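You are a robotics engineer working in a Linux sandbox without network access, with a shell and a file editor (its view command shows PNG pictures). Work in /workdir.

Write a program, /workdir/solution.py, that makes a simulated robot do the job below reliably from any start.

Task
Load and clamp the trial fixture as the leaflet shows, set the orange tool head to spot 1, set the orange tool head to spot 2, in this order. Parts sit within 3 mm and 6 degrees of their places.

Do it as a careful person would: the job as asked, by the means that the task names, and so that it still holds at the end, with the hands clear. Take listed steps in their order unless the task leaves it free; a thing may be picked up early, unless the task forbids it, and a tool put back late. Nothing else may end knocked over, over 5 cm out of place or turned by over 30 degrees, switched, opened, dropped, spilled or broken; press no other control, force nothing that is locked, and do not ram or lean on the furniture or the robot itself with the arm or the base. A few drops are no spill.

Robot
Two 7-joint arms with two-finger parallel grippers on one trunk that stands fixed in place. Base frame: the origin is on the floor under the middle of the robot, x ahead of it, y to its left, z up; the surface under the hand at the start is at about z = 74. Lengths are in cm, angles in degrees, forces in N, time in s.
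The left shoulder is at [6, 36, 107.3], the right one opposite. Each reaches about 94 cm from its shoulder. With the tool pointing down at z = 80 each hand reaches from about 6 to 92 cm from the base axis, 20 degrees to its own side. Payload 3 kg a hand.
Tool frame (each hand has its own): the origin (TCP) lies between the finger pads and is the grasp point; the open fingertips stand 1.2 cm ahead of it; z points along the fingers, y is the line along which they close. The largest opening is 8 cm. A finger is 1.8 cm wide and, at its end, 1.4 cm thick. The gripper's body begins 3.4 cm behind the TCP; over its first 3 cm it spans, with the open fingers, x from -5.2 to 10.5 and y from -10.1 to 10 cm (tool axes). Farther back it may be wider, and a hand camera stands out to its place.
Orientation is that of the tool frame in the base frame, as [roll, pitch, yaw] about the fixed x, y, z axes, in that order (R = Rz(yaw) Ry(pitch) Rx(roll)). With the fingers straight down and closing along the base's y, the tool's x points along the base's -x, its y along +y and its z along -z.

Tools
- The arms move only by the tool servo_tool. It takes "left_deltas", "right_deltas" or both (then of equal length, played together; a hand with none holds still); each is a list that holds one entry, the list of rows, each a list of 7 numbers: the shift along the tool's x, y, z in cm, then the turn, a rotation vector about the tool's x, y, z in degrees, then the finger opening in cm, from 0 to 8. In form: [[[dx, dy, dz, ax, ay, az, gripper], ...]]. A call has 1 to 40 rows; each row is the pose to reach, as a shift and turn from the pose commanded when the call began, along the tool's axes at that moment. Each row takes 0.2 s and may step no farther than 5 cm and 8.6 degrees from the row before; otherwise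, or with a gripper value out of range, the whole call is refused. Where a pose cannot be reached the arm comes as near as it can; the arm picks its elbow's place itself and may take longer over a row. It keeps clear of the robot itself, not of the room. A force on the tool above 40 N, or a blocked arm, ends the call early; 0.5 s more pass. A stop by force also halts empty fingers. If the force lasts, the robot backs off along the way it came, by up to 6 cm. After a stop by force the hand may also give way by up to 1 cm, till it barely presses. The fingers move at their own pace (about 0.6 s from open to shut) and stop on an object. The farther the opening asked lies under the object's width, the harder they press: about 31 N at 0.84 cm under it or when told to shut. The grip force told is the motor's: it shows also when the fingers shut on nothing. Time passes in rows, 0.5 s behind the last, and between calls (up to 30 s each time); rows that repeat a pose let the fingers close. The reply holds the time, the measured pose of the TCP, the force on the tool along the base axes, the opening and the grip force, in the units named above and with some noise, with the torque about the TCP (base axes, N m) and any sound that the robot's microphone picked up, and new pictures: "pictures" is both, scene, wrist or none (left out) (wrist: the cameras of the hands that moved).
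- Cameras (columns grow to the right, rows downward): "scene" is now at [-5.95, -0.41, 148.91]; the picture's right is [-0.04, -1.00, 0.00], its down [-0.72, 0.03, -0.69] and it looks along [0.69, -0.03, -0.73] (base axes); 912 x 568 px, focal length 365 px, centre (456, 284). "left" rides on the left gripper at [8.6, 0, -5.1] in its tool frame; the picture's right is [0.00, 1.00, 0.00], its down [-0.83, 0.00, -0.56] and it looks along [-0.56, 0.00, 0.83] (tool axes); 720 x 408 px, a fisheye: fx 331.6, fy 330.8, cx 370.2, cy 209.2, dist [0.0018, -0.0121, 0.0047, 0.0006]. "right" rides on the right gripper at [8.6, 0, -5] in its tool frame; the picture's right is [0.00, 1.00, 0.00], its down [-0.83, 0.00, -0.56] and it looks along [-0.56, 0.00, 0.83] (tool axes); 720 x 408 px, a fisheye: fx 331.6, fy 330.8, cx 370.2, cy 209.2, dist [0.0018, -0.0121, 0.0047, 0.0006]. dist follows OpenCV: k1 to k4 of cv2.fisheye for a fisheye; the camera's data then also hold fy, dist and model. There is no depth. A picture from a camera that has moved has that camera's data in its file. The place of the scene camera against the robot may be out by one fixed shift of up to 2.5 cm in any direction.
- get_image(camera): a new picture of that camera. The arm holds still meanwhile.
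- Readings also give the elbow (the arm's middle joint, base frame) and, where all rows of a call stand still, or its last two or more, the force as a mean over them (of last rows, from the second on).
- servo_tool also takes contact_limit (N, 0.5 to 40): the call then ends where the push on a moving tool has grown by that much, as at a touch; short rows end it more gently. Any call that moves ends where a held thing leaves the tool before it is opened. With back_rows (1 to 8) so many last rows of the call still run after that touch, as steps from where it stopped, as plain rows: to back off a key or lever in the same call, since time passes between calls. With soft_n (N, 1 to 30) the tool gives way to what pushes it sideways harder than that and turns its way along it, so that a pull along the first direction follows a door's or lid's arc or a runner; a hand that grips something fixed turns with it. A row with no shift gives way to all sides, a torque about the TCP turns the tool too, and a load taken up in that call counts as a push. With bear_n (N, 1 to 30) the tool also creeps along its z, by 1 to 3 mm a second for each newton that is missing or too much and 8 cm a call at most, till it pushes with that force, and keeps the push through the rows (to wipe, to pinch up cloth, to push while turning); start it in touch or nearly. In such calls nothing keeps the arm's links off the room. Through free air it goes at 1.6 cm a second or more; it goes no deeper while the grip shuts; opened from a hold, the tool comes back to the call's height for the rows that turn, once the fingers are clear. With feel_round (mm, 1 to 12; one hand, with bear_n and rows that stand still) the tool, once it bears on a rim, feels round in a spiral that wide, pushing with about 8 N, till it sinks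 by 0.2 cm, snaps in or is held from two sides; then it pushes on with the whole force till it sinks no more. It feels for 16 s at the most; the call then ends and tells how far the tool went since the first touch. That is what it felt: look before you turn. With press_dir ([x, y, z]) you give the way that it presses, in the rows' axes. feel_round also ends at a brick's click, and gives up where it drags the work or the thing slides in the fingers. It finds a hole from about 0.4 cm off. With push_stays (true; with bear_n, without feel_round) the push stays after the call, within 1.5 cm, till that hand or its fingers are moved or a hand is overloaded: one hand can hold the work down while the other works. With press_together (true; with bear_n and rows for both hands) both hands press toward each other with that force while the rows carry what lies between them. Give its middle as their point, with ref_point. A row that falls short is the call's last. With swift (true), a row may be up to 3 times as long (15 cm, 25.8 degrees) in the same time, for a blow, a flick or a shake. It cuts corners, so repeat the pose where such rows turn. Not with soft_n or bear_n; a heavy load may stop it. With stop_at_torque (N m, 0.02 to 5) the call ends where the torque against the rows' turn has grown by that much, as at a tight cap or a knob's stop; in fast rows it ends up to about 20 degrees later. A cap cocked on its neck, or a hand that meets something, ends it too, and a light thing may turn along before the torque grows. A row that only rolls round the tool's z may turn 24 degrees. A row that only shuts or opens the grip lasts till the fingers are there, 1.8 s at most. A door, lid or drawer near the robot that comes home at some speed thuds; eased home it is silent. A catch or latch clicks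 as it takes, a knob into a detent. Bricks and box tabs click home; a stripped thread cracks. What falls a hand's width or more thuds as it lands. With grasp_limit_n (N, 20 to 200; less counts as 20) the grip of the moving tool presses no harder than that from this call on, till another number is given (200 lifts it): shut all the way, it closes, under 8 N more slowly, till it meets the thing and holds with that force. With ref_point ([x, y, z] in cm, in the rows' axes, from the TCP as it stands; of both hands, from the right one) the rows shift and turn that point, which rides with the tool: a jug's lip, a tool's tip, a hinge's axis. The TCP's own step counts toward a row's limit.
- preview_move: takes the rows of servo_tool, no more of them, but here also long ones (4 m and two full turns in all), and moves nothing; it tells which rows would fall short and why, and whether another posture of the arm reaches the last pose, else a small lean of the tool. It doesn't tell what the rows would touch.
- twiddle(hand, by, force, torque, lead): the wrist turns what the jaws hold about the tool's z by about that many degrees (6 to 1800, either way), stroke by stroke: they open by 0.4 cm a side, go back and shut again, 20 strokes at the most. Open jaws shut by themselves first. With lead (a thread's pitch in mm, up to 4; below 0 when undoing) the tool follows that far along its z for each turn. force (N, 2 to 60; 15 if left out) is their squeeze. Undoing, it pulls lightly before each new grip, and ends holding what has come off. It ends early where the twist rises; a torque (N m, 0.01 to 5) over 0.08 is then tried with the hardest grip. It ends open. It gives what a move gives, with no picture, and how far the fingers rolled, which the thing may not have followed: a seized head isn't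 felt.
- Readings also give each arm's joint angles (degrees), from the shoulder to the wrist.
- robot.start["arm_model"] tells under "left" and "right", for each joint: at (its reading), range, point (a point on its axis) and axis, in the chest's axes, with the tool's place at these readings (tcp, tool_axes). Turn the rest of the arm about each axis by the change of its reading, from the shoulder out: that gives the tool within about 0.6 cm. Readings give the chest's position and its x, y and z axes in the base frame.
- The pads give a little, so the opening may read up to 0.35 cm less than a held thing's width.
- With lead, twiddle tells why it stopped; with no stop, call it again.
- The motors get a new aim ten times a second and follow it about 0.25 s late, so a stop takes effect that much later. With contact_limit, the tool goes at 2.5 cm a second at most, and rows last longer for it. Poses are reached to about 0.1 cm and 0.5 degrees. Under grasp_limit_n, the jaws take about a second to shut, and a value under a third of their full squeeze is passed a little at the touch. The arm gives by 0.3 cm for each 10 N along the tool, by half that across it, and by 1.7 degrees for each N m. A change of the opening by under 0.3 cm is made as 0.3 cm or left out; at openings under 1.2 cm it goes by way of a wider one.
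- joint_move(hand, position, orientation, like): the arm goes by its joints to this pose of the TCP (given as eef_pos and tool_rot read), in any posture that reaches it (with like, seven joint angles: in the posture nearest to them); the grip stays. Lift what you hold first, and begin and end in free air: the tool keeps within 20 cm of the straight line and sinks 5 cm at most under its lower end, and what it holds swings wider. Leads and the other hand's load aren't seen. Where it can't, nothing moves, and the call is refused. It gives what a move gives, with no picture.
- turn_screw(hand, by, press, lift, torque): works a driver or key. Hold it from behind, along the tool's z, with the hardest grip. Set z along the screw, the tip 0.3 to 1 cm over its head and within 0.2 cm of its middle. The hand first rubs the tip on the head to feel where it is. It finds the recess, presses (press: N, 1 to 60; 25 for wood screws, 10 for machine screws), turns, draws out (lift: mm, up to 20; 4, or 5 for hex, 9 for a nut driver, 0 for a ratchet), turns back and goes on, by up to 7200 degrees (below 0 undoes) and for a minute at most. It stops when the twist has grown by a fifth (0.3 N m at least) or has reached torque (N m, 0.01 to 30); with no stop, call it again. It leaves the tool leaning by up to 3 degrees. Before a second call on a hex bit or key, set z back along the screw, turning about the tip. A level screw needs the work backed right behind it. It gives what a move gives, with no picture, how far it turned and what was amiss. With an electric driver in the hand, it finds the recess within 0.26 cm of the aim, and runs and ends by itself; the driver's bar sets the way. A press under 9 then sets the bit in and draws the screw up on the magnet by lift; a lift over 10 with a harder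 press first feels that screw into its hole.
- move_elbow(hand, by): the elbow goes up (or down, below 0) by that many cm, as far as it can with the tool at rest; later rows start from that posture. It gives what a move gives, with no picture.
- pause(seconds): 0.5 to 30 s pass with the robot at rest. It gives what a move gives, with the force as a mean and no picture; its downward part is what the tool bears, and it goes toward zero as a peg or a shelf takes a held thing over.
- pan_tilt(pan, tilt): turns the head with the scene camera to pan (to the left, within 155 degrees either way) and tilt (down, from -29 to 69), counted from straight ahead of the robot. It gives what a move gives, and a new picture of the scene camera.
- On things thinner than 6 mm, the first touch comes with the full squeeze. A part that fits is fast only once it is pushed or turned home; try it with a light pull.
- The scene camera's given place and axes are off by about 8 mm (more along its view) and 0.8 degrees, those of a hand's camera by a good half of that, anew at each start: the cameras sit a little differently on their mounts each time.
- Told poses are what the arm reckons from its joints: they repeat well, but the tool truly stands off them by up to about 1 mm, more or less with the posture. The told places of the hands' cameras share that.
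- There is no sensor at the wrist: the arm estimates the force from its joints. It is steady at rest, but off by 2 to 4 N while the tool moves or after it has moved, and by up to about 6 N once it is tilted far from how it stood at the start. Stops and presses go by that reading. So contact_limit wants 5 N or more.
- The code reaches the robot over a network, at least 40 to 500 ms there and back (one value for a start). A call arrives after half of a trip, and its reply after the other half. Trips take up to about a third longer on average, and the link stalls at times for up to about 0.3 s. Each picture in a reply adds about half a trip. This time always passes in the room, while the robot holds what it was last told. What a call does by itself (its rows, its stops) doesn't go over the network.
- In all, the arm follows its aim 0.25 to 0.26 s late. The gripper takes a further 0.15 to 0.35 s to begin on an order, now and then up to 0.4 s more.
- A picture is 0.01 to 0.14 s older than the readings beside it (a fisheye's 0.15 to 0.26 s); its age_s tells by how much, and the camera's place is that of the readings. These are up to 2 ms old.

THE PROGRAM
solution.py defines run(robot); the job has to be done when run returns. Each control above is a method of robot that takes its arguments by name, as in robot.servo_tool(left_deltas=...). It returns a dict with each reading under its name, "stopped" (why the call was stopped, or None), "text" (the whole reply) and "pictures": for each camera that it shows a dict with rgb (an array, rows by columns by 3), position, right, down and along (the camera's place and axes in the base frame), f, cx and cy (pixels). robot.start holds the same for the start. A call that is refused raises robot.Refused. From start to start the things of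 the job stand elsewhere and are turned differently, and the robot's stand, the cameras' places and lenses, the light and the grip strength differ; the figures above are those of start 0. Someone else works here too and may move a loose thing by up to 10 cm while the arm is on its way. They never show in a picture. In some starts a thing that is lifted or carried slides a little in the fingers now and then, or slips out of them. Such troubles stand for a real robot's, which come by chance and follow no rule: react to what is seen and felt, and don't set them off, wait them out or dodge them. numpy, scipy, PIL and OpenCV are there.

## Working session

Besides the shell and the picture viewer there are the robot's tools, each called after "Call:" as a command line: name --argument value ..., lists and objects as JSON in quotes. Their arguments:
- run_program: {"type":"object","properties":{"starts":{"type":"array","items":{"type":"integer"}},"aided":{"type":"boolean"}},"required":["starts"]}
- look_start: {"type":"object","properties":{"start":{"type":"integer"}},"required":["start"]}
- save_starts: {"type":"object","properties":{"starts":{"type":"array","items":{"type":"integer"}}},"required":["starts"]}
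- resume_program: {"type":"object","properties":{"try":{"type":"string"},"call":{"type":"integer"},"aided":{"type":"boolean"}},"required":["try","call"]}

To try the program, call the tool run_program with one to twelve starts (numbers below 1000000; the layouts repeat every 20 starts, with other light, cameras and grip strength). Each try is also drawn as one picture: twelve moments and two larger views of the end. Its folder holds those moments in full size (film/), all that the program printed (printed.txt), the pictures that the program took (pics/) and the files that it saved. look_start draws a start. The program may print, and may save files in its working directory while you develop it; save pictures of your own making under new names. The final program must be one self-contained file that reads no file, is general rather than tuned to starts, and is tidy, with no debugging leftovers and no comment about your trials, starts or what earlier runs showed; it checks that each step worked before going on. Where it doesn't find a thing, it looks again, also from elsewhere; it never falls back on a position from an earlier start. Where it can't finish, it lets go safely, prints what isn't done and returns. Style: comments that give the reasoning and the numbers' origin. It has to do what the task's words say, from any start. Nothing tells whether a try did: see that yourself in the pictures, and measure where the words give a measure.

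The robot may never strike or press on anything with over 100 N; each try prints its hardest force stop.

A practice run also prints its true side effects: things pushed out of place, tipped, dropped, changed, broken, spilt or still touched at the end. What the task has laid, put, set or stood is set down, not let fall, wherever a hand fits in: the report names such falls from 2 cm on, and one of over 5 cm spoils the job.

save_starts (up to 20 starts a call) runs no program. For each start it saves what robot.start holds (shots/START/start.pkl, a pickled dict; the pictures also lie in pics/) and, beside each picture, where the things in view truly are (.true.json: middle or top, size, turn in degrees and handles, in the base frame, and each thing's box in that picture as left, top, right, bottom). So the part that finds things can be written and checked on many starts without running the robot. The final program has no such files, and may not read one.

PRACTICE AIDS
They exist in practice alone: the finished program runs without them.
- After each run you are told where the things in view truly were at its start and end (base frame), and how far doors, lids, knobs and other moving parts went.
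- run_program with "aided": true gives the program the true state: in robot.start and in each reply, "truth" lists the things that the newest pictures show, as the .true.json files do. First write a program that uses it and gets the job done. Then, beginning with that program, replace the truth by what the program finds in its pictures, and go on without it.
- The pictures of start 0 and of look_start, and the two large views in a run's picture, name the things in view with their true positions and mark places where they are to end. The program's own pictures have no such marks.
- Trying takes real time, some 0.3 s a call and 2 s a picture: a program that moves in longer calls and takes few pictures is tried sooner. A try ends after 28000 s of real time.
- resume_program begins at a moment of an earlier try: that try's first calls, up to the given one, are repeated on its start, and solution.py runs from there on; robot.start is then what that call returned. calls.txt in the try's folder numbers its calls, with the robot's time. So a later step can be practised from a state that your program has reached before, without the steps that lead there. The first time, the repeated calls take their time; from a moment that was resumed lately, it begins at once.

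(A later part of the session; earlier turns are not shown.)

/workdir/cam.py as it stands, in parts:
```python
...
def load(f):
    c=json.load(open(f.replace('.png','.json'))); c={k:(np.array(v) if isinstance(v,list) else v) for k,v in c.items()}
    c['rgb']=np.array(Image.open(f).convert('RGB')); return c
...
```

```bash
cd /workdir; cat dev.py; echo ------; cat solution.py; echo ------; cat t1.py; echo -----; cat mont.py
```

```text
import glob,json,pickle,sys,time,os
from PIL import Image
for _f in sorted(glob.glob('/workdir/src/[a-y]_*.py')): exec(compile(open(_f).read(),_f,'exec'))
np.set_printoptions(precision=2,suppress=True,linewidth=170)
def loadpic(f):
    c=json.load(open(f.replace('.png','.json'))); c={k:(np.array(v) if isinstance(v,list) else v) for k,v in c.items()}
    c['rgb']=np.array(Image.open(f).convert('RGB')); return c
def fingers_at(tool,w,m=0): return [Thing(FINGER,tool@frame(yaw=a)@frame(y=w/2-m)) for a in (0,180)]
def overlay(view,things,sc=2,gain=1.3,occl=None):
    im=cv2.resize(np.clip(view.image*gain,0,255).astype(np.uint8),None,fx=sc,fy=sc,interpolation=cv2.INTER_CUBIC)
    cols=[(0,255,0),(0,255,255),(255,255,0),(255,0,255),(80,160,255)]
    for i,t in enumerate(things):
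        e=view.outline(t.shape,t.pose,[o for o in (things if occl is None else occl) if o is not t])
        for u in view.project(apply(t.pose,e[:,:3])):
            x,y=int(round((u[0]+.5)*sc-1)),int(round((u[1]+.5)*sc-1)); im[y:y+2,x:x+2]=cols[i%5]
    return im
def crop(view,things,P,r,sc=4,gain=1.5,occl=None):
    u=view.project(np.array(P,float)); im=overlay(view,things,sc,gain,occl)
    return cv2.getRectSubPix(im,(2*r*sc,2*r*sc),(float(np.clip(int(u[0]*sc),0,im.shape[1]-1))+.5,float(np.clip(int(u[1]*sc),0,im.shape[0]-1))+.5))[::-1,::-1]
def sheet(ims,cols,out='pics/a.png'):
    h=max(i.shape[0] for i in ims);w=max(i.shape[1] for i in ims)
    W=np.zeros((h*((len(ims)+cols-1)//cols),w*cols,3),np.uint8)
    for k,i in enumerate(ims): W[k//cols*h:k//cols*h+i.shape[0],k%cols*w:k%cols*w+i.shape[1]]=i
    Image.fromarray(W).save(out)
def rig(F,a=(85,85),y=25.5):
    return [Thing(FIXTURE,F),Thing(TOOL_HEAD,F@frame(y=y))]+[Thing(LEVER,F@frame(CLAMP_PIVOT[0],s,CLAMP_PIVOT[1],pitch=-b)) for s,b in zip(SPOTS,a)]
------
import numpy as np, cv2, pickle
from scipy.spatial.transform import Rotation as Rot
DOWN=np.diag([-1.,1,-1])
def Rz(a): return Rot.from_euler('z',a,degrees=True).as_matrix()
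def Ry(a): return Rot.from_euler('y',a,degrees=True).as_matrix()
def Rx(a): return Rot.from_euler('x',a,degrees=True).as_matrix()
class Hand:
    def __init__(s,robot,name):
        s.robot,s.name=robot,name; s.take(robot.start); s.grip=robot.start[name+'_grip_width']; s.grip=min(8,s.grip)
        s.cp,s.cR=s.p.copy(),s.R.copy()
    def take(s,r):
        s.r=r; n=s.name
        s.p=np.array(r[n+'_eef_pos']); s.R=Rot.from_euler('xyz',r[n+'_tool_rot'],degrees=True).as_matrix()
        s.f=np.array(r[n+'_contact_force']); s.w=r[n+'_grip_width']
    def move(s,p=None,R=None,grip=None,step=4.5,hold=0,**kw):
        p=s.cp if p is None else np.array(p,float); R=s.cR if R is None else R
        if grip is not None: s.grip=grip
        d=s.cR.T@(p-s.cp); rv=Rot.from_matrix(s.cR.T@R).as_rotvec(degrees=True)
        n=int(max(1,np.ceil(np.linalg.norm(d)/step),np.ceil(np.linalg.norm(rv)/8)))
        rows=[[*map(float,d*k/n),*map(float,rv*k/n),float(s.grip)] for k in range(1,n+1)]
        rows+= [rows[-1]]*hold
        r=s.robot.servo_tool(**{s.name+'_deltas':[rows]},**kw); s.take(r)
        if r['stopped'] or np.linalg.norm(s.p-p)>0.4: s.cp,s.cR=s.p.copy(),s.R.copy(); print('STOP',r['stopped'])
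        else: s.cp,s.cR=p,R
        print(s.name,'t',r['time'],'cmd',p.round(2),'at',s.p,r[s.name+'_tool_rot'],'f',s.f,'w',s.w,r[s.name+'_joint angles'])
        return r
    def look(s,target,dist,R,**kw):
        along=R@np.array([-.56,0,.83]); cam=np.array(target)-dist*along
        r=s.move(cam-R@np.array([8.6,0,-5.05]),R,hold=2,pictures='wrist',**kw)
        return r['pictures'][s.name]
def extra(r):
    print('   >>',[l for l in r['text'].split('\n') if not l.startswith(('left_','right_','chest','head','time'))])
def run(robot):
    L=Hand(robot,'left');H=Hand(robot,'right')
    T=robot.start['truth']; g=lambda n,T=T:[t for t in T if n in t['name']]
    F=np.array(g('left toggle')[0]['pivot'])+[5.9,-6.5,-80.6]
    def near(r,n,p): return min(g(n,r['truth']),key=lambda t:np.linalg.norm(np.array(t['centre'][:2])-p[:2]))
    def seat(h,p,R,n):
        r=h.move(p+[0,0,-.3],R,step=.25,contact_limit=6); extra(r)
        if h.p[2]>p[2]+.3:
            r=robot.servo_tool(**{h.name+'_deltas':[[[0,0,0,0,0,0,h.grip]]*3]},bear_n=10,feel_round=4,press_dir=list(map(float,h.R.T@[0,0,-1]))); h.take(r); extra(r); h.cp,h.cR=h.p,h.R
            print('felt',h.p,h.p-p,h.f)
        r=robot.get_image(camera=h.name); print('TRUE',near(r,n,p))
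    L.move([45,45,108])
    for t,y in zip(g('pin'),(12.8,-12.8)):
        c=np.array(t['centre']); R=Rz(90)@DOWN
        r=H.move([c[0],c[1],92],R,grip=4,hold=1,pictures='wrist'); c=np.array(near(r,'pin',c)['centre'])
        r=H.move([c[0],c[1],81],R,hold=1,pictures='wrist'); c=np.array(near(r,'pin',c)['centre'])
        H.move([c[0],c[1],77.3],step=1.5,hold=1,pictures='wrist')
        extra(H.move(grip=0,hold=3,pictures='wrist'))
        r=H.move([c[0],c[1],92],pictures='wrist');extra(r)
        H.move(F+[0,y,92]); r=H.move(F+[0,y,81.6],hold=1,pictures='wrist'); print('TRUE',near(r,'pin',H.p))
        seat(H,F+[0,y,79.3],R,'pin')
        H.move(grip=3,hold=2); r=H.move(F+[0,y,92],pictures='wrist');print('TRUE',near(r,'pin',H.p))
    t=g('cross')[0]; c=np.array(t['centre']); R=Rz(t['yaw'])@DOWN
    r=H.move([c[0],c[1],92],R,grip=8,hold=1,pictures='wrist'); t=near(r,'cross',c); c=np.array(t['centre']); R=Rz(t['yaw'])@DOWN
    H.move([c[0],c[1],80],R,hold=1,pictures='wrist');H.move([c[0],c[1],75.4],step=1.5)
    extra(H.move(grip=0,hold=3,pictures='wrist')); extra(H.move([c[0],c[1],89.5],pictures='wrist')); R=Rz(90)@DOWN
    H.move(F+[1,0,89.5],R,step=3);H.move(F+[1,0,82.6]); r=H.move(F+[0,0,82.4],hold=1,pictures='wrist');print('TRUE',near(r,'cross',H.p))
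    seat(H,F+[0,0,79.3],R,'cross')
    H.move(grip=7,hold=2); r=H.move(F+[0,0,92],pictures='wrist');print('TRUE',near(r,'cross',H.p))
    H.move([55,-35,100],DOWN)
    t=g('brack')[1]; c=np.array(t['centre']); a=t['yaw']-360+180
    r=L.move([c[0],c[1],100],Rz(a)@DOWN,grip=3,hold=1,pictures='wrist'); t=near(r,'brack',c);c=np.array(t['centre']);a=t['yaw']-180
    p=c+Rz(t['yaw'])@[0,2.05,1.5]
    L.move(p+[0,0,5],Rz(a)@DOWN,hold=1,pictures='wrist');L.move(p,step=1.5);extra(L.move(grip=0,hold=3,pictures='wrist'))
    L.move(p+[0,0,3]);L.move([47,40,80.5],Rz(90-20)@DOWN); L.move([47,40,77.4],step=.5,contact_limit=6);L.move(grip=3,hold=2);r=L.move([47,40,98],pictures='wrist')
    for c,y in (([47,40],6.5),):
        t=near(r,'brack',np.array(c));c=np.array(t['centre']);a=t['yaw']; print(t)
        R=Rz(a)@Ry(35)@DOWN; p=c+Rz(a)@[1.2,2.05,1.5]
        L.move([47,40,98],Rz(-20)@DOWN)
        L.move(p+[0,0,15],R,hold=1,pictures='wrist');L.move(p+[0,0,4],R,hold=1,pictures='wrist');L.move(p,step=1.5);extra(L.move(grip=0,hold=3,pictures='wrist'))
        extra(L.move(p+[0,0,14],pictures='wrist')); R=Rz(-90)@Ry(35)@DOWN
        L.move(F+[-12,y,91.5],R);L.move(F+[2.1,y-1.2,91.5],R);r=L.move(F+[2.1,y-1.2,84.3],R,hold=1,pictures='wrist');print('TRUE',near(r,'brack',L.p))
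        seat(L,F+[2.1,y-1.2,81.6],R,'brack')
        L.move(grip=1.6,hold=2); r=L.move(F+[2.1,y-1.2,98],pictures='wrist');print('TRUE',near(r,'brack',L.p))
    L.move([45,45,108],DOWN)
    for t,y in zip(g('nut'),(8.9,4.1)):
        c=np.array(t['centre']); R=Rz((t['yaw']+90+30)%60-30)@DOWN
        r=H.move([c[0],c[1],90],R,grip=4,hold=1,pictures='wrist'); t=near(r,'nut',c);c=np.array(t['centre']);R=Rz((t['yaw']+90+30)%60-30)@DOWN
        r=H.move([c[0],c[1],81],R,hold=1,pictures='wrist')
        H.move([c[0],c[1],77.9],step=1.5,hold=1,pictures='wrist')
        extra(H.move(grip=0,hold=3,pictures='wrist'))
        r=H.move([c[0],c[1],90],pictures='wrist');extra(r); R=DOWN
        H.move(F+[0,y,90],R); r=H.move(F+[0,y,82],hold=1,pictures='wrist',step=1.5); print('TRUE',near(r,'nut',H.p))
        seat(H,F+[0,y,79.65],R,'nut')
        H.move(grip=2.6,hold=2); r=H.move(F+[0,y,92],pictures='wrist');print('TRUE',near(r,'nut',H.p))
    H.move([55,-35,100],DOWN)
    piv=F+[-5.9,6.5,80.6]
    pose=lambda a:(piv+Ry(-a)@[0,0,6.8],Ry(25-a*.65)@DOWN)
    p,R=pose(85); L.move(p+[0,0,15],R,grip=4);L.move(p-5*R[:,2],R,pictures='wrist'); L.move(p,R,step=1.5); L.move(grip=0,hold=3,pictures='wrist')
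    for a in (75,60,45,30,20,12,6,0,-3):
        r=L.move(*pose(a),step=.5); extra(r); print(r['left_ft_torque'])
    L.move(grip=4,hold=2,pictures='wrist');r=L.move(L.p+[0,0,12],pictures='wrist'); print(g('toggle',r['truth']))
    L.move(F+[.3,25.5,99],DOWN,grip=5,pictures='wrist');L.move(F+[.3,25.5,91.5],step=1.5);L.move(grip=0,hold=3,pictures='wrist')
    for y in (24,20,10,6.5,3,-3,-6.5):
        r=L.move(F+[.3,y,91.5],step=1,hold=2); extra(r)
    L.move(grip=5,hold=2);L.move(L.p+[0,0,10],pictures='wrist'); L.move([45,45,108],DOWN)
------
from dev import *
log=pickle.load(open('runs/005_start13/meas.pkl','rb'))
def mk(l):
    T=np.eye(4);T[:3,:3]=l['R'];T[:3,3]=l['p']; return View(l['pic'],screens=fingers_at(T,8)),T
V,TT=zip(*[mk(l) for l in log]); vs=V[:13]
F0=frame(57,17,74)
model=lambda x:(F0@twist([*x[:3],0,0,x[3]]),[v.told@twist(x[4:]) for v in vs])
t=time.time();x=fit(FIXTURE,vs,model,[1,1,.05,1,.5,.5,.5,.5,.5,.5],rig(F0)[1:],(8,5,3,2,1.2,1));print(x,time.time()-t)
F=model(x)[0]
for v in V: v.pose=v.told@twist(x[4:])
for v in V:
    a=agreement(FIXTURE,F,[v],rig(F)[1:])
    G=refine(FIXTURE,F,[v],[.15]*6,rig(F)[1:],about=frame(*v.pose[:3,3])); 
    print(untwist(inv(F)@G),round(a,2),round(agreement(FIXTURE,G,[v],rig(G)[1:]),2),v.grain)
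    v.pose=F0@inv(G)@v.pose
pickle.dump([v.pose for v in V],open('poses13.pkl','wb'))
sheet([overlay(V[k],rig(F0)+V[k].screens,1.4)[::-1,::-1] for k in (1,2,5,7,9,11)],2)
-----
import sys
from PIL import Image, ImageDraw
# usage: mont.py out cols scale rot files...
out,cols,sc,rot=sys.argv[1],int(sys.argv[2]),float(sys.argv[3]),int(sys.argv[4])
ims=[]
for f in sys.argv[5:]:
    crop=None
    if ':' in f: f,c=f.split(':'); crop=tuple(map(int,c.split(',')))
    im=Image.open(f).convert('RGB')
    if crop: im=im.crop(crop)
    im=im.rotate(rot,expand=True); im=im.resize((int(im.width*sc),int(im.height*sc)),Image.BICUBIC)
    ImageDraw.Draw(im).text((3,3),'/'.join(f.split('/')[-3:]),fill=(0,255,255))
    ims.append(im)
w=max(i.width for i in ims);h=max(i.height for i in ims)
W=Image.new('RGB',(w*cols,h*((len(ims)+cols-1)//cols)))
for k,im in enumerate(ims): W.paste(im,((k%cols)*w,(k//cols)*h))
W.save(out)
```

View /workdir/start0/pics/000_scene.png

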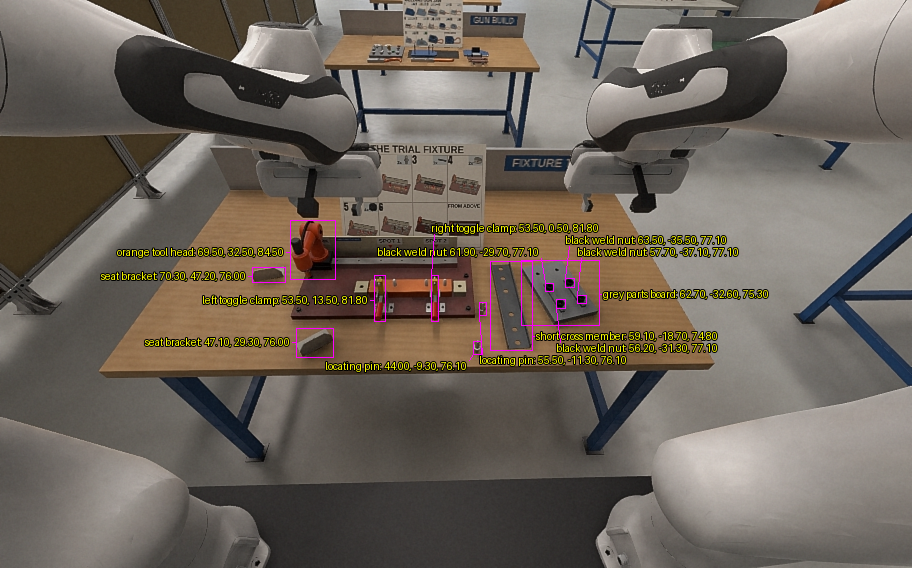

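```bash
cd /workdir; cat shots/0/pics/000_scene.true.json | head -c 5000; echo; python -c "
import pickle
s=pickle.load(open('shots/0/start.pkl','rb'))
print(s.keys()); print(s['arm_model']); print({k:v for k,v in s['pictures']['scene'].items() if k!='rgb'}); print(s['text'])
"; ls runs/006_start0 runs/006_start0/pics runs/005_start13 runs/004_start35 runs/003_start15; cat tab.py; python tab.py
```

```text
{"time_s": 0.0, "things": [{"name": "locating pin", "centre": [55.5, -11.3, 76.1], "size": [1.8, 1.8, 4.3], "yaw": 45.0, "tilt": 0, "foot_top_z": [74.0, 78.3], "box": [479, 302, 486, 315]}, {"name": "seat bracket", "centre": [70.3, 47.2, 76.0], "size": [7.6, 4.3, 4.0], "yaw": 104.0, "tilt": 0, "foot_top_z": [74.0, 78.0], "box": [252, 267, 285, 282]}, {"name": "locating pin", "centre": [44.0, -9.3, 76.1], "size": [1.8, 1.8, 4.3], "yaw": -70.0, "tilt": 0, "foot_top_z": [74.0, 78.3], "box": [473, 341, 481, 354]}, {"name": "seat bracket", "centre": [47.1, 29.3, 76.0], "size": [7.6, 4.3, 4.0], "yaw": 127.0, "tilt": 0, "foot_top_z": [74.0, 78.0], "box": [296, 328, 333, 357]}, {"name": "short cross member", "centre": [59.1, -18.7, 74.8], "size": [29.0, 5.6, 1.7], "yaw": 3.0, "tilt": 0, "foot_top_z": [74.0, 75.7], "box": [490, 261, 532, 350]}, {"name": "black weld nut", "centre": [56.2, -31.3, 77.1], "size": [1.9, 2.2, 1.0], "yaw": -75.0, "tilt": 0, "foot_top_z": [76.6, 77.5], "box": [556, 299, 565, 308]}, {"name": "black weld nut", "centre": [57.7, -37.1, 77.1], "size": [1.9, 2.2, 1.0], "yaw": -58.0, "tilt": 0, "foot_top_z": [76.6, 77.5], "box": [577, 295, 586, 303]}, {"name": "black weld nut", "centre": [61.9, -29.7, 77.1], "size": [1.9, 2.2, 1.0], "yaw": -41.0, "tilt": 0, "foot_top_z": [76.6, 77.5], "box": [545, 283, 553, 291]}, {"name": "black weld nut", "centre": [63.5,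 -35.5, 77.1], "size": [1.9, 2.2, 1.0], "yaw": -24.0, "tilt": 0, "foot_top_z": [76.6, 77.5], "box": [565, 278, 574, 287]}, {"name": "orange tool head", "centre": [69.5, 32.5, 84.5], "handles": [[62.3, 32.5, 91.3]], "moves": "slides", "axis": [0.0, -1.0, 0.0], "now": 0.0, "shut_open": [0.0, 34.5], "box": [290, 220, 335, 279]}, {"name": "left toggle clamp", "centre": [53.5, 13.5, 81.8], "handles": [[50.3, 13.5, 81.1]], "moves": "turns", "axis": [0.0, -1.0, 0.0], "pivot": [56.1, 13.5, 80.6], "now": 85.0, "shut_open": [0.0, 85.0], "box": [374, 275, 385, 321]}, {"name": "right toggle clamp", "centre": [53.5, 0.5, 81.8], "handles": [[50.3, 0.5, 81.1]], "moves": "turns", "axis": [0.0, -1.0, 0.0], "pivot": [56.1, 0.5, 80.6], "now": 85.0, "shut_open": [0.0, 85.0], "box": [431, 275, 438, 321]}, {"name": "grey parts board", "centre": [62.7, -32.6, 75.3], "size": [12.4, 20.0, 2.6], "yaw": -75.0, "tilt": 0, "foot_top_z": [74.0, 76.6], "box": [521, 260, 599, 325]}]}
dict_keys(['stopped', 'text', 'time', 'left_eef_pos', 'left_tool_rot', 'left_contact_force', 'left_ft_torque', 'left_grip_width', 'left_grasp_force', 'left_joint angles', 'left_elbow', 'right_eef_pos', 'right_tool_rot', 'right_contact_force', 'right_ft_torque', 'right_grip_width', 'right_grasp_force', 'right_joint angles', 'right_elbow', 'chest position', 'chest axes', 'head pan, tilt', 'pictures', 'arm_model'])
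{'left': {'at': [14.29, -7.8, 4.98, 126.68, 0.76, 61.04, 18.88], 'range': [[-164.0, 164.0], [-99.0, 99.0], [-164.0, 164.0], [6.0, 174.0], [-164.0, 164.0], [-33.0, 179.0], [-209.0, 119.0]], 'point': [[6.0, 36.0, 0.0], [6.0, 36.0, 0.0], [1.84, 37.06, 31.31], [9.56, 34.35, 32.42], [45.11, 22.1, 21.08], [45.11, 22.1, 21.08], [53.44, 19.25, 10.39]], 'axis': [[0.0, 0.0, -1.0], [0.2469, 0.969, 0.0], [0.1315, -0.0335, -0.9907], [0.3293, 0.9442, 0.0118], [-0.8284, 0.2829, 0.4834], [0.3233, 0.9463, 0.0002], [-0.0009, 0.0001, 1.0]], 'slides': [False, False, False, False, False, False, False], 'tcp': [53.45, 19.25, 0.39], 'tool_axes': [[-1.0, -0.0003, -0.0009], [-0.0003, 1.0, -0.0001], [0.0009, -0.0001, -1.0]]}, 'right': {'at': [1.15, -11.58, 1.48, 130.17, 0.34, 61.49, 2.45], 'range': [[-164.0, 164.0], [-99.0, 99.0], [-164.0, 164.0], [6.0, 174.0], [-164.0, 164.0], [-33.0, 179.0], [-209.0, 119.0]], 'point': [[6.0, -36.0, 0.0], [6.0, -36.0, 0.0], [-0.34, -36.13, 30.96], [7.73, -35.75, 32.61], [45.36, -34.1, 21.48], [45.36, -34.1, 21.48], [54.14, -33.73, 10.76]], 'axis': [[0.0, 0.0, 1.0], [-0.0201, 0.9998, 0.0], [-0.2007, -0.004, 0.9796], [-0.0453, 0.999, -0.0052], [0.8772, 0.0373, -0.4786], [-0.0425, 0.9991, 0.0], [-0.0015, 0.0, -1.0]], 'slides': [False, False, False, False, False, False, False], 'tcp': [54.12, -33.73, 0.76], 'tool_axes': [[-1.0, 0.0003, 0.0015], [0.0003, 1.0, 0.0], [-0.0015, 0.0, -1.0]]}}
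{'position': array([ -5.95,  -0.41, 148.91]), 'right': array([-0.0389, -0.9992,  0.    ]), 'down': array([-0.7248,  0.0282, -0.6883]), 'along': array([ 0.6878, -0.0268, -0.7254]), 'f': 365.3, 'cx': 456.0, 'cy': 284.0, 'age_s': 0.043}
time: 0.0
left_eef_pos: [53.45, 19.23, 107.68]
left_tool_rot: [-180.0, 0.1, 180.0]
left_contact_force: [0.0, 0.0, 0.0]
left_ft_torque: [0.0, 0.0, 0.0]
left_grip_width: 8.0
left_grasp_force: 0.1
left_joint angles: [14.3, -7.8, 5.0, 126.7, 0.8, 61.0, 18.9]
left_elbow: [9.59, 34.4, 139.71]
right_eef_pos: [54.1, -33.75, 108.06]
right_tool_rot: [-180.0, -0.1, 180.0]
right_contact_force: [0.0, 0.0, 0.0]
right_ft_torque: [0.0, 0.0, 0.0]
right_grip_width: 8.0
right_grasp_force: 0.1
right_joint angles: [1.2, -11.6, 1.5, 130.2, 0.3, 61.5, 2.5]
right_elbow: [7.69, -35.78, 139.9]
chest position: [0.02, -0.01, 107.3]
chest axes: [[1.0, -0.0002, 0.0], [0.0002, 1.0, 0.0], [0.0, 0.0, 1.0]]
head pan, tilt: [-2.2, 46.5]
runs/003_start15:
calls.txt
film
film.png
pics
printed.txt
solution.py

runs/004_start35:
calls.txt
film
film.png
pics
printed.txt
solution.py

runs/005_start13:
calls.txt
film
film.png
meas.pkl
pics
printed.txt
solution.py

runs/006_start0:
calls.txt
film
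film.png
pics
printed.txt
solution.py

runs/006_start0/pics:
000_left.json
000_left.png
000_right.json
000_right.png
000_scene.json
000_scene.png
002_right.json
002_right.png
004_right.json
004_right.png
005_right.json
005_right.png
006_right.json
006_right.png
008_right.json
008_right.png
010_right.json
010_right.png
013_right.json
013_right.png
015_right.json
015_right.png
017_right.json
017_right.png
018_right.json
018_right.png
019_right.json
019_right.png
021_right.json
021_right.png
022_right.json
022_right.png
025_right.json
025_right.png
027_right.json
027_right.png
030_right.json
030_right.png
031_right.json
031_right.png
032_right.json
032_right.png
035_right.json
035_right.png
036_right.json
036_right.png
040_right.json
040_right.png
043_right.json
043_right.png
046_right.json
046_right.png
048_left.json
048_left.png
050_left.json
050_left.png
052_left.json
052_left.png
059_left.json
059_left.png
062_left.json
062_left.png
063_left.json
063_left.png
066_left.json
066_left.png
067_left.json
067_left.png
071_left.json
071_left.png
074_left.json
074_left.png
076_left.json
076_left.png
079_right.json
079_right.png
080_right.json
080_right.png
081_right.json
081_right.png
082_right.json
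082_right.png
084_right.json
084_right.png
086_right.json
086_right.png
089_right.json
089_right.png
091_right.json
091_right.png
092_right.json
092_right.png
093_right.json
093_right.png
095_right.json
095_right.png
096_right.json
096_right.png
097_right.json
097_right.png
100_right.json
100_right.png
103_right.json
103_right.png
106_right.json
106_right.png
109_left.json
109_left.png
112_left.json
112_left.png
123_left.json
123_left.png
125_left.json
125_left.png
126_left.json
126_left.png
128_left.json
128_left.png
139_left.json
139_left.png
import json,pickle
for s in range(20):
    T={}
    for c in ['scene','left','right']:
        for t in json.load(open(f'shots/{s}/pics/000_{c}.true.json'))['things']:
            T[(t['name'],tuple(t['centre']))]=t
    d=pickle.load(open(f'shots/{s}/start.pkl','rb'))
    print('---',s,d['left_eef_pos'],d['right_eef_pos'],d['head pan, tilt'],d['chest position'])
    for k in sorted(T):
        t=T[k]
        if 'nut' in k[0]: continue
        print('  ',k[0],k[1],t.get('size',''),t.get('yaw',''),t.get('tilt',''),t.get('axis',''),t.get('now',''),t.get('shut_open',''))
    print('   nuts',len([k for k in T if 'nut' in k[0]]))
--- 0 [53.45, 19.23, 107.68] [54.1, -33.75, 108.06] [-2.2, 46.5] [0.02, -0.01, 107.3]
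   grey parts board (62.7, -32.6, 75.3) [12.4, 20.0, 2.6] -75.0 0   
   left toggle clamp (53.5, 13.5, 81.8)    [0.0, -1.0, 0.0] 85.0 [0.0, 85.0]
   locating pin (44.0, -9.3, 76.1) [1.8, 1.8, 4.3] -70.0 0   
   locating pin (55.5, -11.3, 76.1) [1.8, 1.8, 4.3] 45.0 0   
   orange tool head (69.5, 32.5, 84.5)    [0.0, -1.0, 0.0] 0.0 [0.0, 34.5]
   right toggle clamp (53.5, 0.5, 81.8)    [0.0, -1.0, 0.0] 85.0 [0.0, 85.0]
   seat bracket (47.1, 29.3, 76.0) [7.6, 4.3, 4.0] 127.0 0   
   seat bracket (70.3, 47.2, 76.0) [7.6, 4.3, 4.0] 104.0 0   
   short cross member (59.1, -18.7, 74.8) [29.0, 5.6, 1.7] 3.0 0   
   nuts 4
--- 1 [53.51, 27.32, 111.14] [49.46, -18.92, 109.93] [9.7, 47.5] [0.02, -0.01, 107.29]
   grey parts board (56.5, -20.4, 75.3) [12.4, 20.0, 2.6] -92.0 0   
   left toggle clamp (53.5, 23.5, 81.8)    [0.0, -1.0, 0.0] 85.0 [0.0, 85.0]
   locating pin (43.2, -13.7, 76.1) [1.8, 1.8, 4.3] 57.0 0   
   locating pin (61.7, -31.3, 76.1) [1.8, 1.8, 4.3] 110.0 0   
   orange tool head (69.5, 42.5, 84.5)    [0.0, -1.0, 0.0] 0.0 [0.0, 34.5]
   right toggle clamp (53.5, 10.5, 81.8)    [0.0, -1.0, 0.0] 85.0 [0.0, 85.0]
   seat bracket (46.7, 39.3, 76.0) [7.6, 4.3, 4.0] -42.0 0   
   seat bracket (55.5, 62.3, 76.0) [7.6, 4.3, 4.0] -60.0 0   
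   short cross member (56.3, -4.7, 74.8) [29.0, 5.6, 1.7] 3.0 0   
   nuts 4
--- 2 [44.25, 33.17, 111.77] [64.39, -10.1, 114.49] [20.5, 49.3] [0.0, 0.01, 107.3]
   grey parts board (45.3, -15.0, 75.3) [12.4, 20.0, 2.6] -83.0 0   
   left toggle clamp (43.5, 28.5, 81.8)    [0.0, -1.0, 0.0] 85.0 [0.0, 85.0]
   locating pin (36.0, -9.3, 76.1) [1.8, 1.8, 4.3] -123.0 0   
   locating pin (41.5, 6.0, 76.1) [1.8, 1.8, 4.3] 79.0 0   
   orange tool head (59.5, 47.5, 84.5)    [0.0, -1.0, 0.0] 0.0 [0.0, 34.5]
   right toggle clamp (43.5, 15.5, 81.8)    [0.0, -1.0, 0.0] 85.0 [0.0, 85.0]
   seat bracket (37.7, 13.9, 76.0) [7.6, 4.3, 4.0] 123.0 0   
   seat bracket (39.2, 49.7, 76.0) [7.6, 4.3, 4.0] -49.0 0   
   short cross member (50.9, -0.4, 74.8) [29.0, 5.6, 1.7] -1.0 0   
   nuts 4
--- 3 [50.41, 11.09, 109.41] [50.1, -34.02, 110.14] [1.1, 46.8] [0.03, 0.0, 107.3]
   grey parts board (61.6, -39.4, 75.3) [12.4, 20.0, 2.6] -87.0 0   
   left toggle clamp (53.5, 8.5, 81.8)    [0.0, -1.0, 0.0] 85.0 [0.0, 85.0]
   locating pin (48.2, -30.3, 76.1) [1.8, 1.8, 4.3] -99.0 0   
   locating pin (74.2, -16.6, 76.1) [1.8, 1.8, 4.3] 144.0 0   
   orange tool head (69.5, 27.5, 84.5)    [0.0, -1.0, 0.0] 0.0 [0.0, 34.5]
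   right toggle clamp (53.5, -4.5, 81.8)    [0.0, -1.0, 0.0] 85.0 [0.0, 85.0]
   seat bracket (46.7, 7.5, 76.0) [7.6, 4.3, 4.0] -173.0 0   
   seat bracket (58.4, 52.2, 76.0) [7.6, 4.3, 4.0] -112.0 0   
   short cross member (60.0, -22.2, 74.8) [29.0, 5.6, 1.7] 0.0 0   
   nuts 4
--- 4 [52.87, 23.93, 107.62] [48.18, -21.08, 114.54] [4.1, 46.4] [0.0, 0.0, 107.28]
   grey parts board (61.9, -29.4, 75.3) [12.4, 20.0, 2.6] -103.0 0   
   left toggle clamp (53.5, 18.5, 81.8)    [0.0, -1.0, 0.0] 85.0 [0.0, 85.0]
   locating pin (45.6, 7.8, 76.1) [1.8, 1.8, 4.3] -134.0 0   
   locating pin (55.8, -34.9, 76.1) [1.8, 1.8, 4.3] 174.0 0   
   orange tool head (69.5, 37.5, 84.5)    [0.0, -1.0, 0.0] 0.0 [0.0, 34.5]
   right toggle clamp (53.5, 5.5, 81.8)    [0.0, -1.0, 0.0] 85.0 [0.0, 85.0]
   seat bracket (47.0, 36.5, 76.0) [7.6, 4.3, 4.0] -102.0 0   
   seat bracket (47.6, 22.3, 76.0) [7.6, 4.3, 4.0] -104.0 0   
   short cross member (57.2, -12.1, 74.8) [29.0, 5.6, 1.7] -173.0 0   
   nuts 4
--- 5 [56.98, 35.76, 114.34] [54.12, -18.45, 104.73] [12.4, 49.3] [-0.01, -0.01, 107.29]
   grey parts board (52.5, -14.1, 75.3) [12.4, 20.0, 2.6] -92.0 0   
   left toggle clamp (43.5, 28.5, 81.8)    [0.0, -1.0, 0.0] 85.0 [0.0, 85.0]
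   locating pin (37.9, -10.1, 76.1) [1.8, 1.8, 4.3] -28.0 0   
   locating pin (53.1, -29.5, 76.1) [1.8, 1.8, 4.3] -155.0 0   
   orange tool head (59.5, 47.5, 84.5)    [0.0, -1.0, 0.0] 0.0 [0.0, 34.5]
   right toggle clamp (43.5, 15.5, 81.8)    [0.0, -1.0, 0.0] 85.0 [0.0, 85.0]
   seat bracket (36.7, 44.3, 76.0) [7.6, 4.3, 4.0] 33.0 0   
   seat bracket (38.7, 57.3, 76.0) [7.6, 4.3, 4.0] -131.0 0   
   short cross member (48.3, 0.3, 74.8) [29.0, 5.6, 1.7] -10.0 0   
   nuts 4
--- 6 [58.71, 29.71, 105.79] [49.84, -13.47, 106.27] [9.6, 45.4] [-0.01, -0.01, 107.29]
   grey parts board (78.0, -23.4, 75.3) [12.4, 20.0, 2.6] -78.0 0   
   left toggle clamp (58.5, 23.5, 81.8)    [0.0, -1.0, 0.0] 85.0 [0.0, 85.0]
   locating pin (51.1, 0.1, 76.1) [1.8, 1.8, 4.3] 179.0 0   
   locating pin (58.2, 5.2, 76.1) [1.8, 1.8, 4.3] 151.0 0   
   orange tool head (74.5, 42.5, 84.5)    [0.0, -1.0, 0.0] 0.0 [0.0, 34.5]
   right toggle clamp (58.5, 10.5, 81.8)    [0.0, -1.0, 0.0] 85.0 [0.0, 85.0]
   seat bracket (52.7, 46.6, 76.0) [7.6, 4.3, 4.0] -11.0 0   
   seat bracket (53.3, 26.8, 76.0) [7.6, 4.3, 4.0] 14.0 0   
   short cross member (68.0, -5.7, 74.8) [29.0, 5.6, 1.7] 0.0 0   
   nuts 4
--- 7 [52.77, 29.34, 109.7] [51.95, -17.72, 111.93] [15.2, 46.5] [0.02, 0.0, 107.3]
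   grey parts board (67.6, -21.5, 75.3) [12.4, 20.0, 2.6] -92.0 0   
   left toggle clamp (48.5, 23.5, 81.8)    [0.0, -1.0, 0.0] 85.0 [0.0, 85.0]
   locating pin (43.6, -14.1, 76.1) [1.8, 1.8, 4.3] -74.0 0   
   locating pin (51.1, -11.9, 76.1) [1.8, 1.8, 4.3] 51.0 0   
   orange tool head (64.5, 42.5, 84.5)    [0.0, -1.0, 0.0] 0.0 [0.0, 34.5]
   right toggle clamp (48.5, 10.5, 81.8)    [0.0, -1.0, 0.0] 85.0 [0.0, 85.0]
   seat bracket (41.9, 26.5, 76.0) [7.6, 4.3, 4.0] -73.0 0   
   seat bracket (44.5, 48.9, 76.0) [7.6, 4.3, 4.0] -167.0 0   
   short cross member (55.6, -5.4, 74.8) [29.0, 5.6, 1.7] 2.0 0   
   nuts 4
--- 8 [61.0, 29.06, 113.94] [53.03, -22.89, 114.79] [6.7, 44.8] [-0.01, -0.01, 107.3]
   grey parts board (61.1, -25.7, 75.3) [12.4, 20.0, 2.6] -91.0 0   
   left toggle clamp (53.5, 18.5, 81.8)    [0.0, -1.0, 0.0] 85.0 [0.0, 85.0]
   locating pin (45.7, 5.2, 76.1) [1.8, 1.8, 4.3] -61.0 0   
   locating pin (46.9, -37.3, 76.1) [1.8, 1.8, 4.3] -22.0 0   
   orange tool head (69.5, 37.5, 84.5)    [0.0, -1.0, 0.0] 0.0 [0.0, 34.5]
   right toggle clamp (53.5, 5.5, 81.8)    [0.0, -1.0, 0.0] 85.0 [0.0, 85.0]
   seat bracket (45.8, 29.4, 76.0) [7.6, 4.3, 4.0] -74.0 0   
   seat bracket (53.7, 49.1, 76.0) [7.6, 4.3, 4.0] -26.0 0   
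   short cross member (64.4, -9.7, 74.8) [29.0, 5.6, 1.7] -173.0 0   
   nuts 4
--- 9 [53.86, 21.25, 112.31] [51.8, -21.22, 107.47] [3.2, 47.1] [-0.02, 0.0, 107.31]
   grey parts board (57.0, -29.5, 75.3) [12.4, 20.0, 2.6] -100.0 0   
   left toggle clamp (53.5, 13.5, 81.8)    [0.0, -1.0, 0.0] 85.0 [0.0, 85.0]
   locating pin (62.5, -10.3, 76.1) [1.8, 1.8, 4.3] 117.0 0   
   locating pin (74.5, -21.4, 76.1) [1.8, 1.8, 4.3] 19.0 0   
   orange tool head (69.5, 32.5, 84.5)    [0.0, -1.0, 0.0] 0.0 [0.0, 34.5]
   right toggle clamp (53.5, 0.5, 81.8)    [0.0, -1.0, 0.0] 85.0 [0.0, 85.0]
   seat bracket (46.8, 19.3, 76.0) [7.6, 4.3, 4.0] 46.0 0   
   seat bracket (47.5, 45.5, 76.0) [7.6, 4.3, 4.0] -137.0 0   
   short cross member (46.2, -5.5, 74.8) [29.0, 5.6, 1.7] -84.0 0   
   nuts 4
--- 10 [64.39, 15.4, 111.41] [50.22, -34.05, 105.85] [1.9, 45.3] [0.01, 0.01, 107.3]
   grey parts board (61.0, -34.2, 75.3) [12.4, 20.0, 2.6] -80.0 0   
   left toggle clamp (53.5, 13.5, 81.8)    [0.0, -1.0, 0.0] 85.0 [0.0, 85.0]
   locating pin (46.3, -13.1, 76.1) [1.8, 1.8, 4.3] 65.0 0   
   locating pin (76.7, -31.5, 76.1) [1.8, 1.8, 4.3] 78.0 0   
   orange tool head (69.5, 32.5, 84.5)    [0.0, -1.0, 0.0] 0.0 [0.0, 34.5]
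   right toggle clamp (53.5, 0.5, 81.8)    [0.0, -1.0, 0.0] 85.0 [0.0, 85.0]
   seat bracket (46.1, 15.1, 76.0) [7.6, 4.3, 4.0] 33.0 0   
   seat bracket (46.9, 26.3, 76.0) [7.6, 4.3, 4.0] -149.0 0   
   short cross member (65.6, -16.1, 74.8) [29.0, 5.6, 1.7] 14.0 0   
   nuts 4
--- 11 [57.49, 10.8, 114.59] [50.49, -30.85, 105.48] [-5.7, 49.0] [-0.0, 0.01, 107.3]
   grey parts board (51.5, -34.2, 75.3) [12.4, 20.0, 2.6] -86.0 0   
   left toggle clamp (48.5, 8.5, 81.8)    [0.0, -1.0, 0.0] 85.0 [0.0, 85.0]
   locating pin (47.5, -48.3, 76.1) [1.8, 1.8, 4.3] -93.0 0   
   locating pin (48.5, -2.1, 76.1) [1.8, 1.8, 4.3] -98.0 0   
   orange tool head (64.5, 27.5, 84.5)    [0.0, -1.0, 0.0] 0.0 [0.0, 34.5]
   right toggle clamp (48.5, -4.5, 81.8)    [0.0, -1.0, 0.0] 85.0 [0.0, 85.0]
   seat bracket (42.0, 0.9, 76.0) [7.6, 4.3, 4.0] -175.0 0   
   seat bracket (43.6, 11.0, 76.0) [7.6, 4.3, 4.0] -120.0 0   
   short cross member (57.1, -21.3, 74.8) [29.0, 5.6, 1.7] 174.0 0   
   nuts 4
--- 12 [63.52, 24.86, 110.24] [57.92, -26.82, 112.04] [4.9, 46.1] [0.0, -0.02, 107.31]
   grey parts board (62.7, -28.4, 75.3) [12.4, 20.0, 2.6] -75.0 0   
   leaflet (96.3, 16.5, 87.3) [42.0, 19.3, 26.5] -79.0 0   
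   left toggle clamp (53.5, 18.5, 81.8)    [0.0, -1.0, 0.0] 85.0 [0.0, 85.0]
   locating pin (48.5, -27.2, 76.1) [1.8, 1.8, 4.3] -12.0 0   
   locating pin (68.7, -33.8, 76.1) [1.8, 1.8, 4.3] -11.0 0   
   orange tool head (69.5, 37.5, 84.5)    [0.0, -1.0, 0.0] 0.0 [0.0, 34.5]
   right toggle clamp (53.5, 5.5, 81.8)    [0.0, -1.0, 0.0] 85.0 [0.0, 85.0]
   seat bracket (46.0, 17.0, 76.0) [7.6, 4.3, 4.0] -150.0 0   
   seat bracket (46.8, 40.3, 76.0) [7.6, 4.3, 4.0] -106.0 0   
   short cross member (67.2, -13.5, 74.8) [29.0, 5.6, 1.7] -3.0 0   
   nuts 4
--- 13 [48.03, 23.38, 114.58] [53.84, -22.1, 108.39] [9.4, 46.8] [-0.0, 0.0, 107.32]
   grey parts board (56.5, -19.8, 75.3) [12.4, 20.0, 2.6] -85.0 0   
   left toggle clamp (48.5, 23.5, 81.8)    [0.0, -1.0, 0.0] 85.0 [0.0, 85.0]
   locating pin (45.4, -6.7, 76.1) [1.8, 1.8, 4.3] -160.0 0   
   locating pin (75.6, -16.2, 76.1) [1.8, 1.8, 4.3] -58.0 0   
   orange tool head (64.5, 42.5, 84.5)    [0.0, -1.0, 0.0] 0.0 [0.0, 34.5]
   right toggle clamp (48.5, 10.5, 81.8)    [0.0, -1.0, 0.0] 85.0 [0.0, 85.0]
   seat bracket (41.8, 23.0, 76.0) [7.6, 4.3, 4.0] -129.0 0   
   seat bracket (60.1, 58.3, 76.0) [7.6, 4.3, 4.0] 46.0 0   
   short cross member (64.2, -4.4, 74.8) [29.0, 5.6, 1.7] -168.0 0   
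   nuts 4
--- 14 [67.29, 12.46, 108.77] [54.52, -27.94, 114.8] [2.2, 46.0] [-0.01, 0.01, 107.3]
   grey parts board (65.0, -30.5, 75.3) [12.4, 20.0, 2.6] -90.0 0   
   leaflet (103.0, 9.7, 87.3) [42.0, 19.3, 26.5] -95.0 0   
   left toggle clamp (58.5, 13.5, 81.8)    [0.0, -1.0, 0.0] 85.0 [0.0, 85.0]
   locating pin (69.4, -43.8, 76.1) [1.8, 1.8, 4.3] 160.0 0   
   locating pin (84.9, -26.3, 76.1) [1.8, 1.8, 4.3] -134.0 0   
   orange tool head (74.5, 32.5, 84.5)    [0.0, -1.0, 0.0] 0.0 [0.0, 34.5]
   right toggle clamp (58.5, 0.5, 81.8)    [0.0, -1.0, 0.0] 85.0 [0.0, 85.0]
   seat bracket (51.2, 10.8, 76.0) [7.6, 4.3, 4.0] -18.0 0   
   seat bracket (58.7, 47.0, 76.0) [7.6, 4.3, 4.0] 116.0 0   
   short cross member (73.0, -18.1, 74.8) [29.0, 5.6, 1.7] -174.0 0   
   nuts 4
--- 15 [52.38, 12.2, 109.98] [57.3, -32.13, 112.82] [6.4, 51.2] [0.02, -0.01, 107.31]
   grey parts board (46.4, -24.9, 75.3) [12.4, 20.0, 2.6] -90.0 0   
   leaflet (81.6, 13.6, 87.3) [42.0, 19.3, 26.5] -93.0 0   
   left toggle clamp (38.5, 18.5, 81.8)    [0.0, -1.0, 0.0] 85.0 [0.0, 85.0]
   locating pin (30.4, -27.0, 76.1) [1.8, 1.8, 4.3] -41.0 0   
   locating pin (46.1, -35.8, 76.1) [1.8, 1.8, 4.3] 80.0 0   
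   orange tool head (54.5, 37.5, 84.5)    [0.0, -1.0, 0.0] 0.0 [0.0, 34.5]
   right toggle clamp (38.5, 5.5, 81.8)    [0.0, -1.0, 0.0] 85.0 [0.0, 85.0]
   seat bracket (33.6, 38.9, 76.0) [7.6, 4.3, 4.0] -37.0 0   
   seat bracket (43.5, 50.6, 76.0) [7.6, 4.3, 4.0] -105.0 0   
   short cross member (44.8, -11.2, 74.8) [29.0, 5.6, 1.7] 179.0 0   
   nuts 4
--- 16 [60.19, 14.3, 109.55] [54.96, -38.71, 114.74] [-4.1, 47.6] [-0.01, -0.0, 107.3]
   grey parts board (60.0, -30.5, 75.3) [12.4, 20.0, 2.6] -90.0 0   
   left toggle clamp (53.5, 13.5, 81.8)    [0.0, -1.0, 0.0] 85.0 [0.0, 85.0]
   locating pin (54.5, -44.0, 76.1) [1.8, 1.8, 4.3] 109.0 0   
   locating pin (81.4, -23.6, 76.1) [1.8, 1.8, 4.3] -139.0 0   
   orange tool head (69.5, 32.5, 84.5)    [0.0, -1.0, 0.0] 0.0 [0.0, 34.5]
   right toggle clamp (53.5, 0.5, 81.8)    [0.0, -1.0, 0.0] 85.0 [0.0, 85.0]
   seat bracket (44.4, 14.3, 76.0) [7.6, 4.3, 4.0] -92.0 0   
   seat bracket (48.2, 33.1, 76.0) [7.6, 4.3, 4.0] 44.0 0   
   short cross member (61.7, -18.3, 74.8) [29.0, 5.6, 1.7] -6.0 0   
   nuts 4
--- 17 [58.67, 20.95, 114.74] [60.8, -31.57, 111.55] [10.8, 47.1] [0.01, 0.02, 107.3]
   grey parts board (60.0, -25.5, 75.3) [12.4, 20.0, 2.6] -90.0 0   
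   left toggle clamp (53.5, 18.5, 81.8)    [0.0, -1.0, 0.0] 85.0 [0.0, 85.0]
   locating pin (44.0, -28.5, 76.1) [1.8, 1.8, 4.3] -46.0 0   
   locating pin (80.6, -18.5, 76.1) [1.8, 1.8, 4.3] -145.0 0   
   orange tool head (69.5, 37.5, 84.5)    [0.0, -1.0, 0.0] 0.0 [0.0, 34.5]
   right toggle clamp (53.5, 5.5, 81.8)    [0.0, -1.0, 0.0] 85.0 [0.0, 85.0]
   seat bracket (47.1, 34.2, 76.0) [7.6, 4.3, 4.0] -157.0 0   
   seat bracket (60.1, 51.4, 76.0) [7.6, 4.3, 4.0] -85.0 0   
   short cross member (68.1, -8.7, 74.8) [29.0, 5.6, 1.7] -175.0 0   
   nuts 4
--- 18 [59.47, 21.06, 104.51] [42.66, -29.27, 108.01] [-0.2, 48.6] [0.02, -0.01, 107.33]
   grey parts board (61.1, -34.0, 75.3) [12.4, 20.0, 2.6] -68.0 0   
   left toggle clamp (48.5, 13.5, 81.8)    [0.0, -1.0, 0.0] 85.0 [0.0, 85.0]
   locating pin (45.6, -5.8, 76.1) [1.8, 1.8, 4.3] -82.0 0   
   locating pin (55.9, -13.2, 76.1) [1.8, 1.8, 4.3] 167.0 0   
   orange tool head (64.5, 32.5, 84.5)    [0.0, -1.0, 0.0] 0.0 [0.0, 34.5]
   right toggle clamp (48.5, 0.5, 81.8)    [0.0, -1.0, 0.0] 85.0 [0.0, 85.0]
   seat bracket (43.5, 25.5, 76.0) [7.6, 4.3, 4.0] 95.0 0   
   seat bracket (51.9, 44.5, 76.0) [7.6, 4.3, 4.0] 15.0 0   
   short cross member (60.0, -19.3, 74.8) [29.0, 5.6, 1.7] -3.0 0   
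   nuts 4
--- 19 [61.73, 28.33, 114.24] [61.62, -24.29, 114.41] [0.9, 51.1] [-0.0, 0.01, 107.3]
   grey parts board (57.1, -12.0, 75.3) [12.4, 20.0, 2.6] -108.0 0   
   left toggle clamp (43.5, 23.5, 81.8)    [0.0, -1.0, 0.0] 85.0 [0.0, 85.0]
   locating pin (38.0, -7.9, 76.1) [1.8, 1.8, 4.3] -121.0 0   
   locating pin (51.9, -3.1, 76.1) [1.8, 1.8, 4.3] -93.0 0   
   orange tool head (59.5, 42.5, 84.5)    [0.0, -1.0, 0.0] 0.0 [0.0, 34.5]
   right toggle clamp (43.5, 10.5, 81.8)    [0.0, -1.0, 0.0] 85.0 [0.0, 85.0]
   seat bracket (37.3, 14.5, 76.0) [7.6, 4.3, 4.0] -127.0 0   
   seat bracket (56.6, 53.2, 76.0) [7.6, 4.3, 4.0] 161.0 0   
   short cross member (51.7, -32.8, 74.8) [29.0, 5.6, 1.7] 11.0 0   
   nuts 4
```

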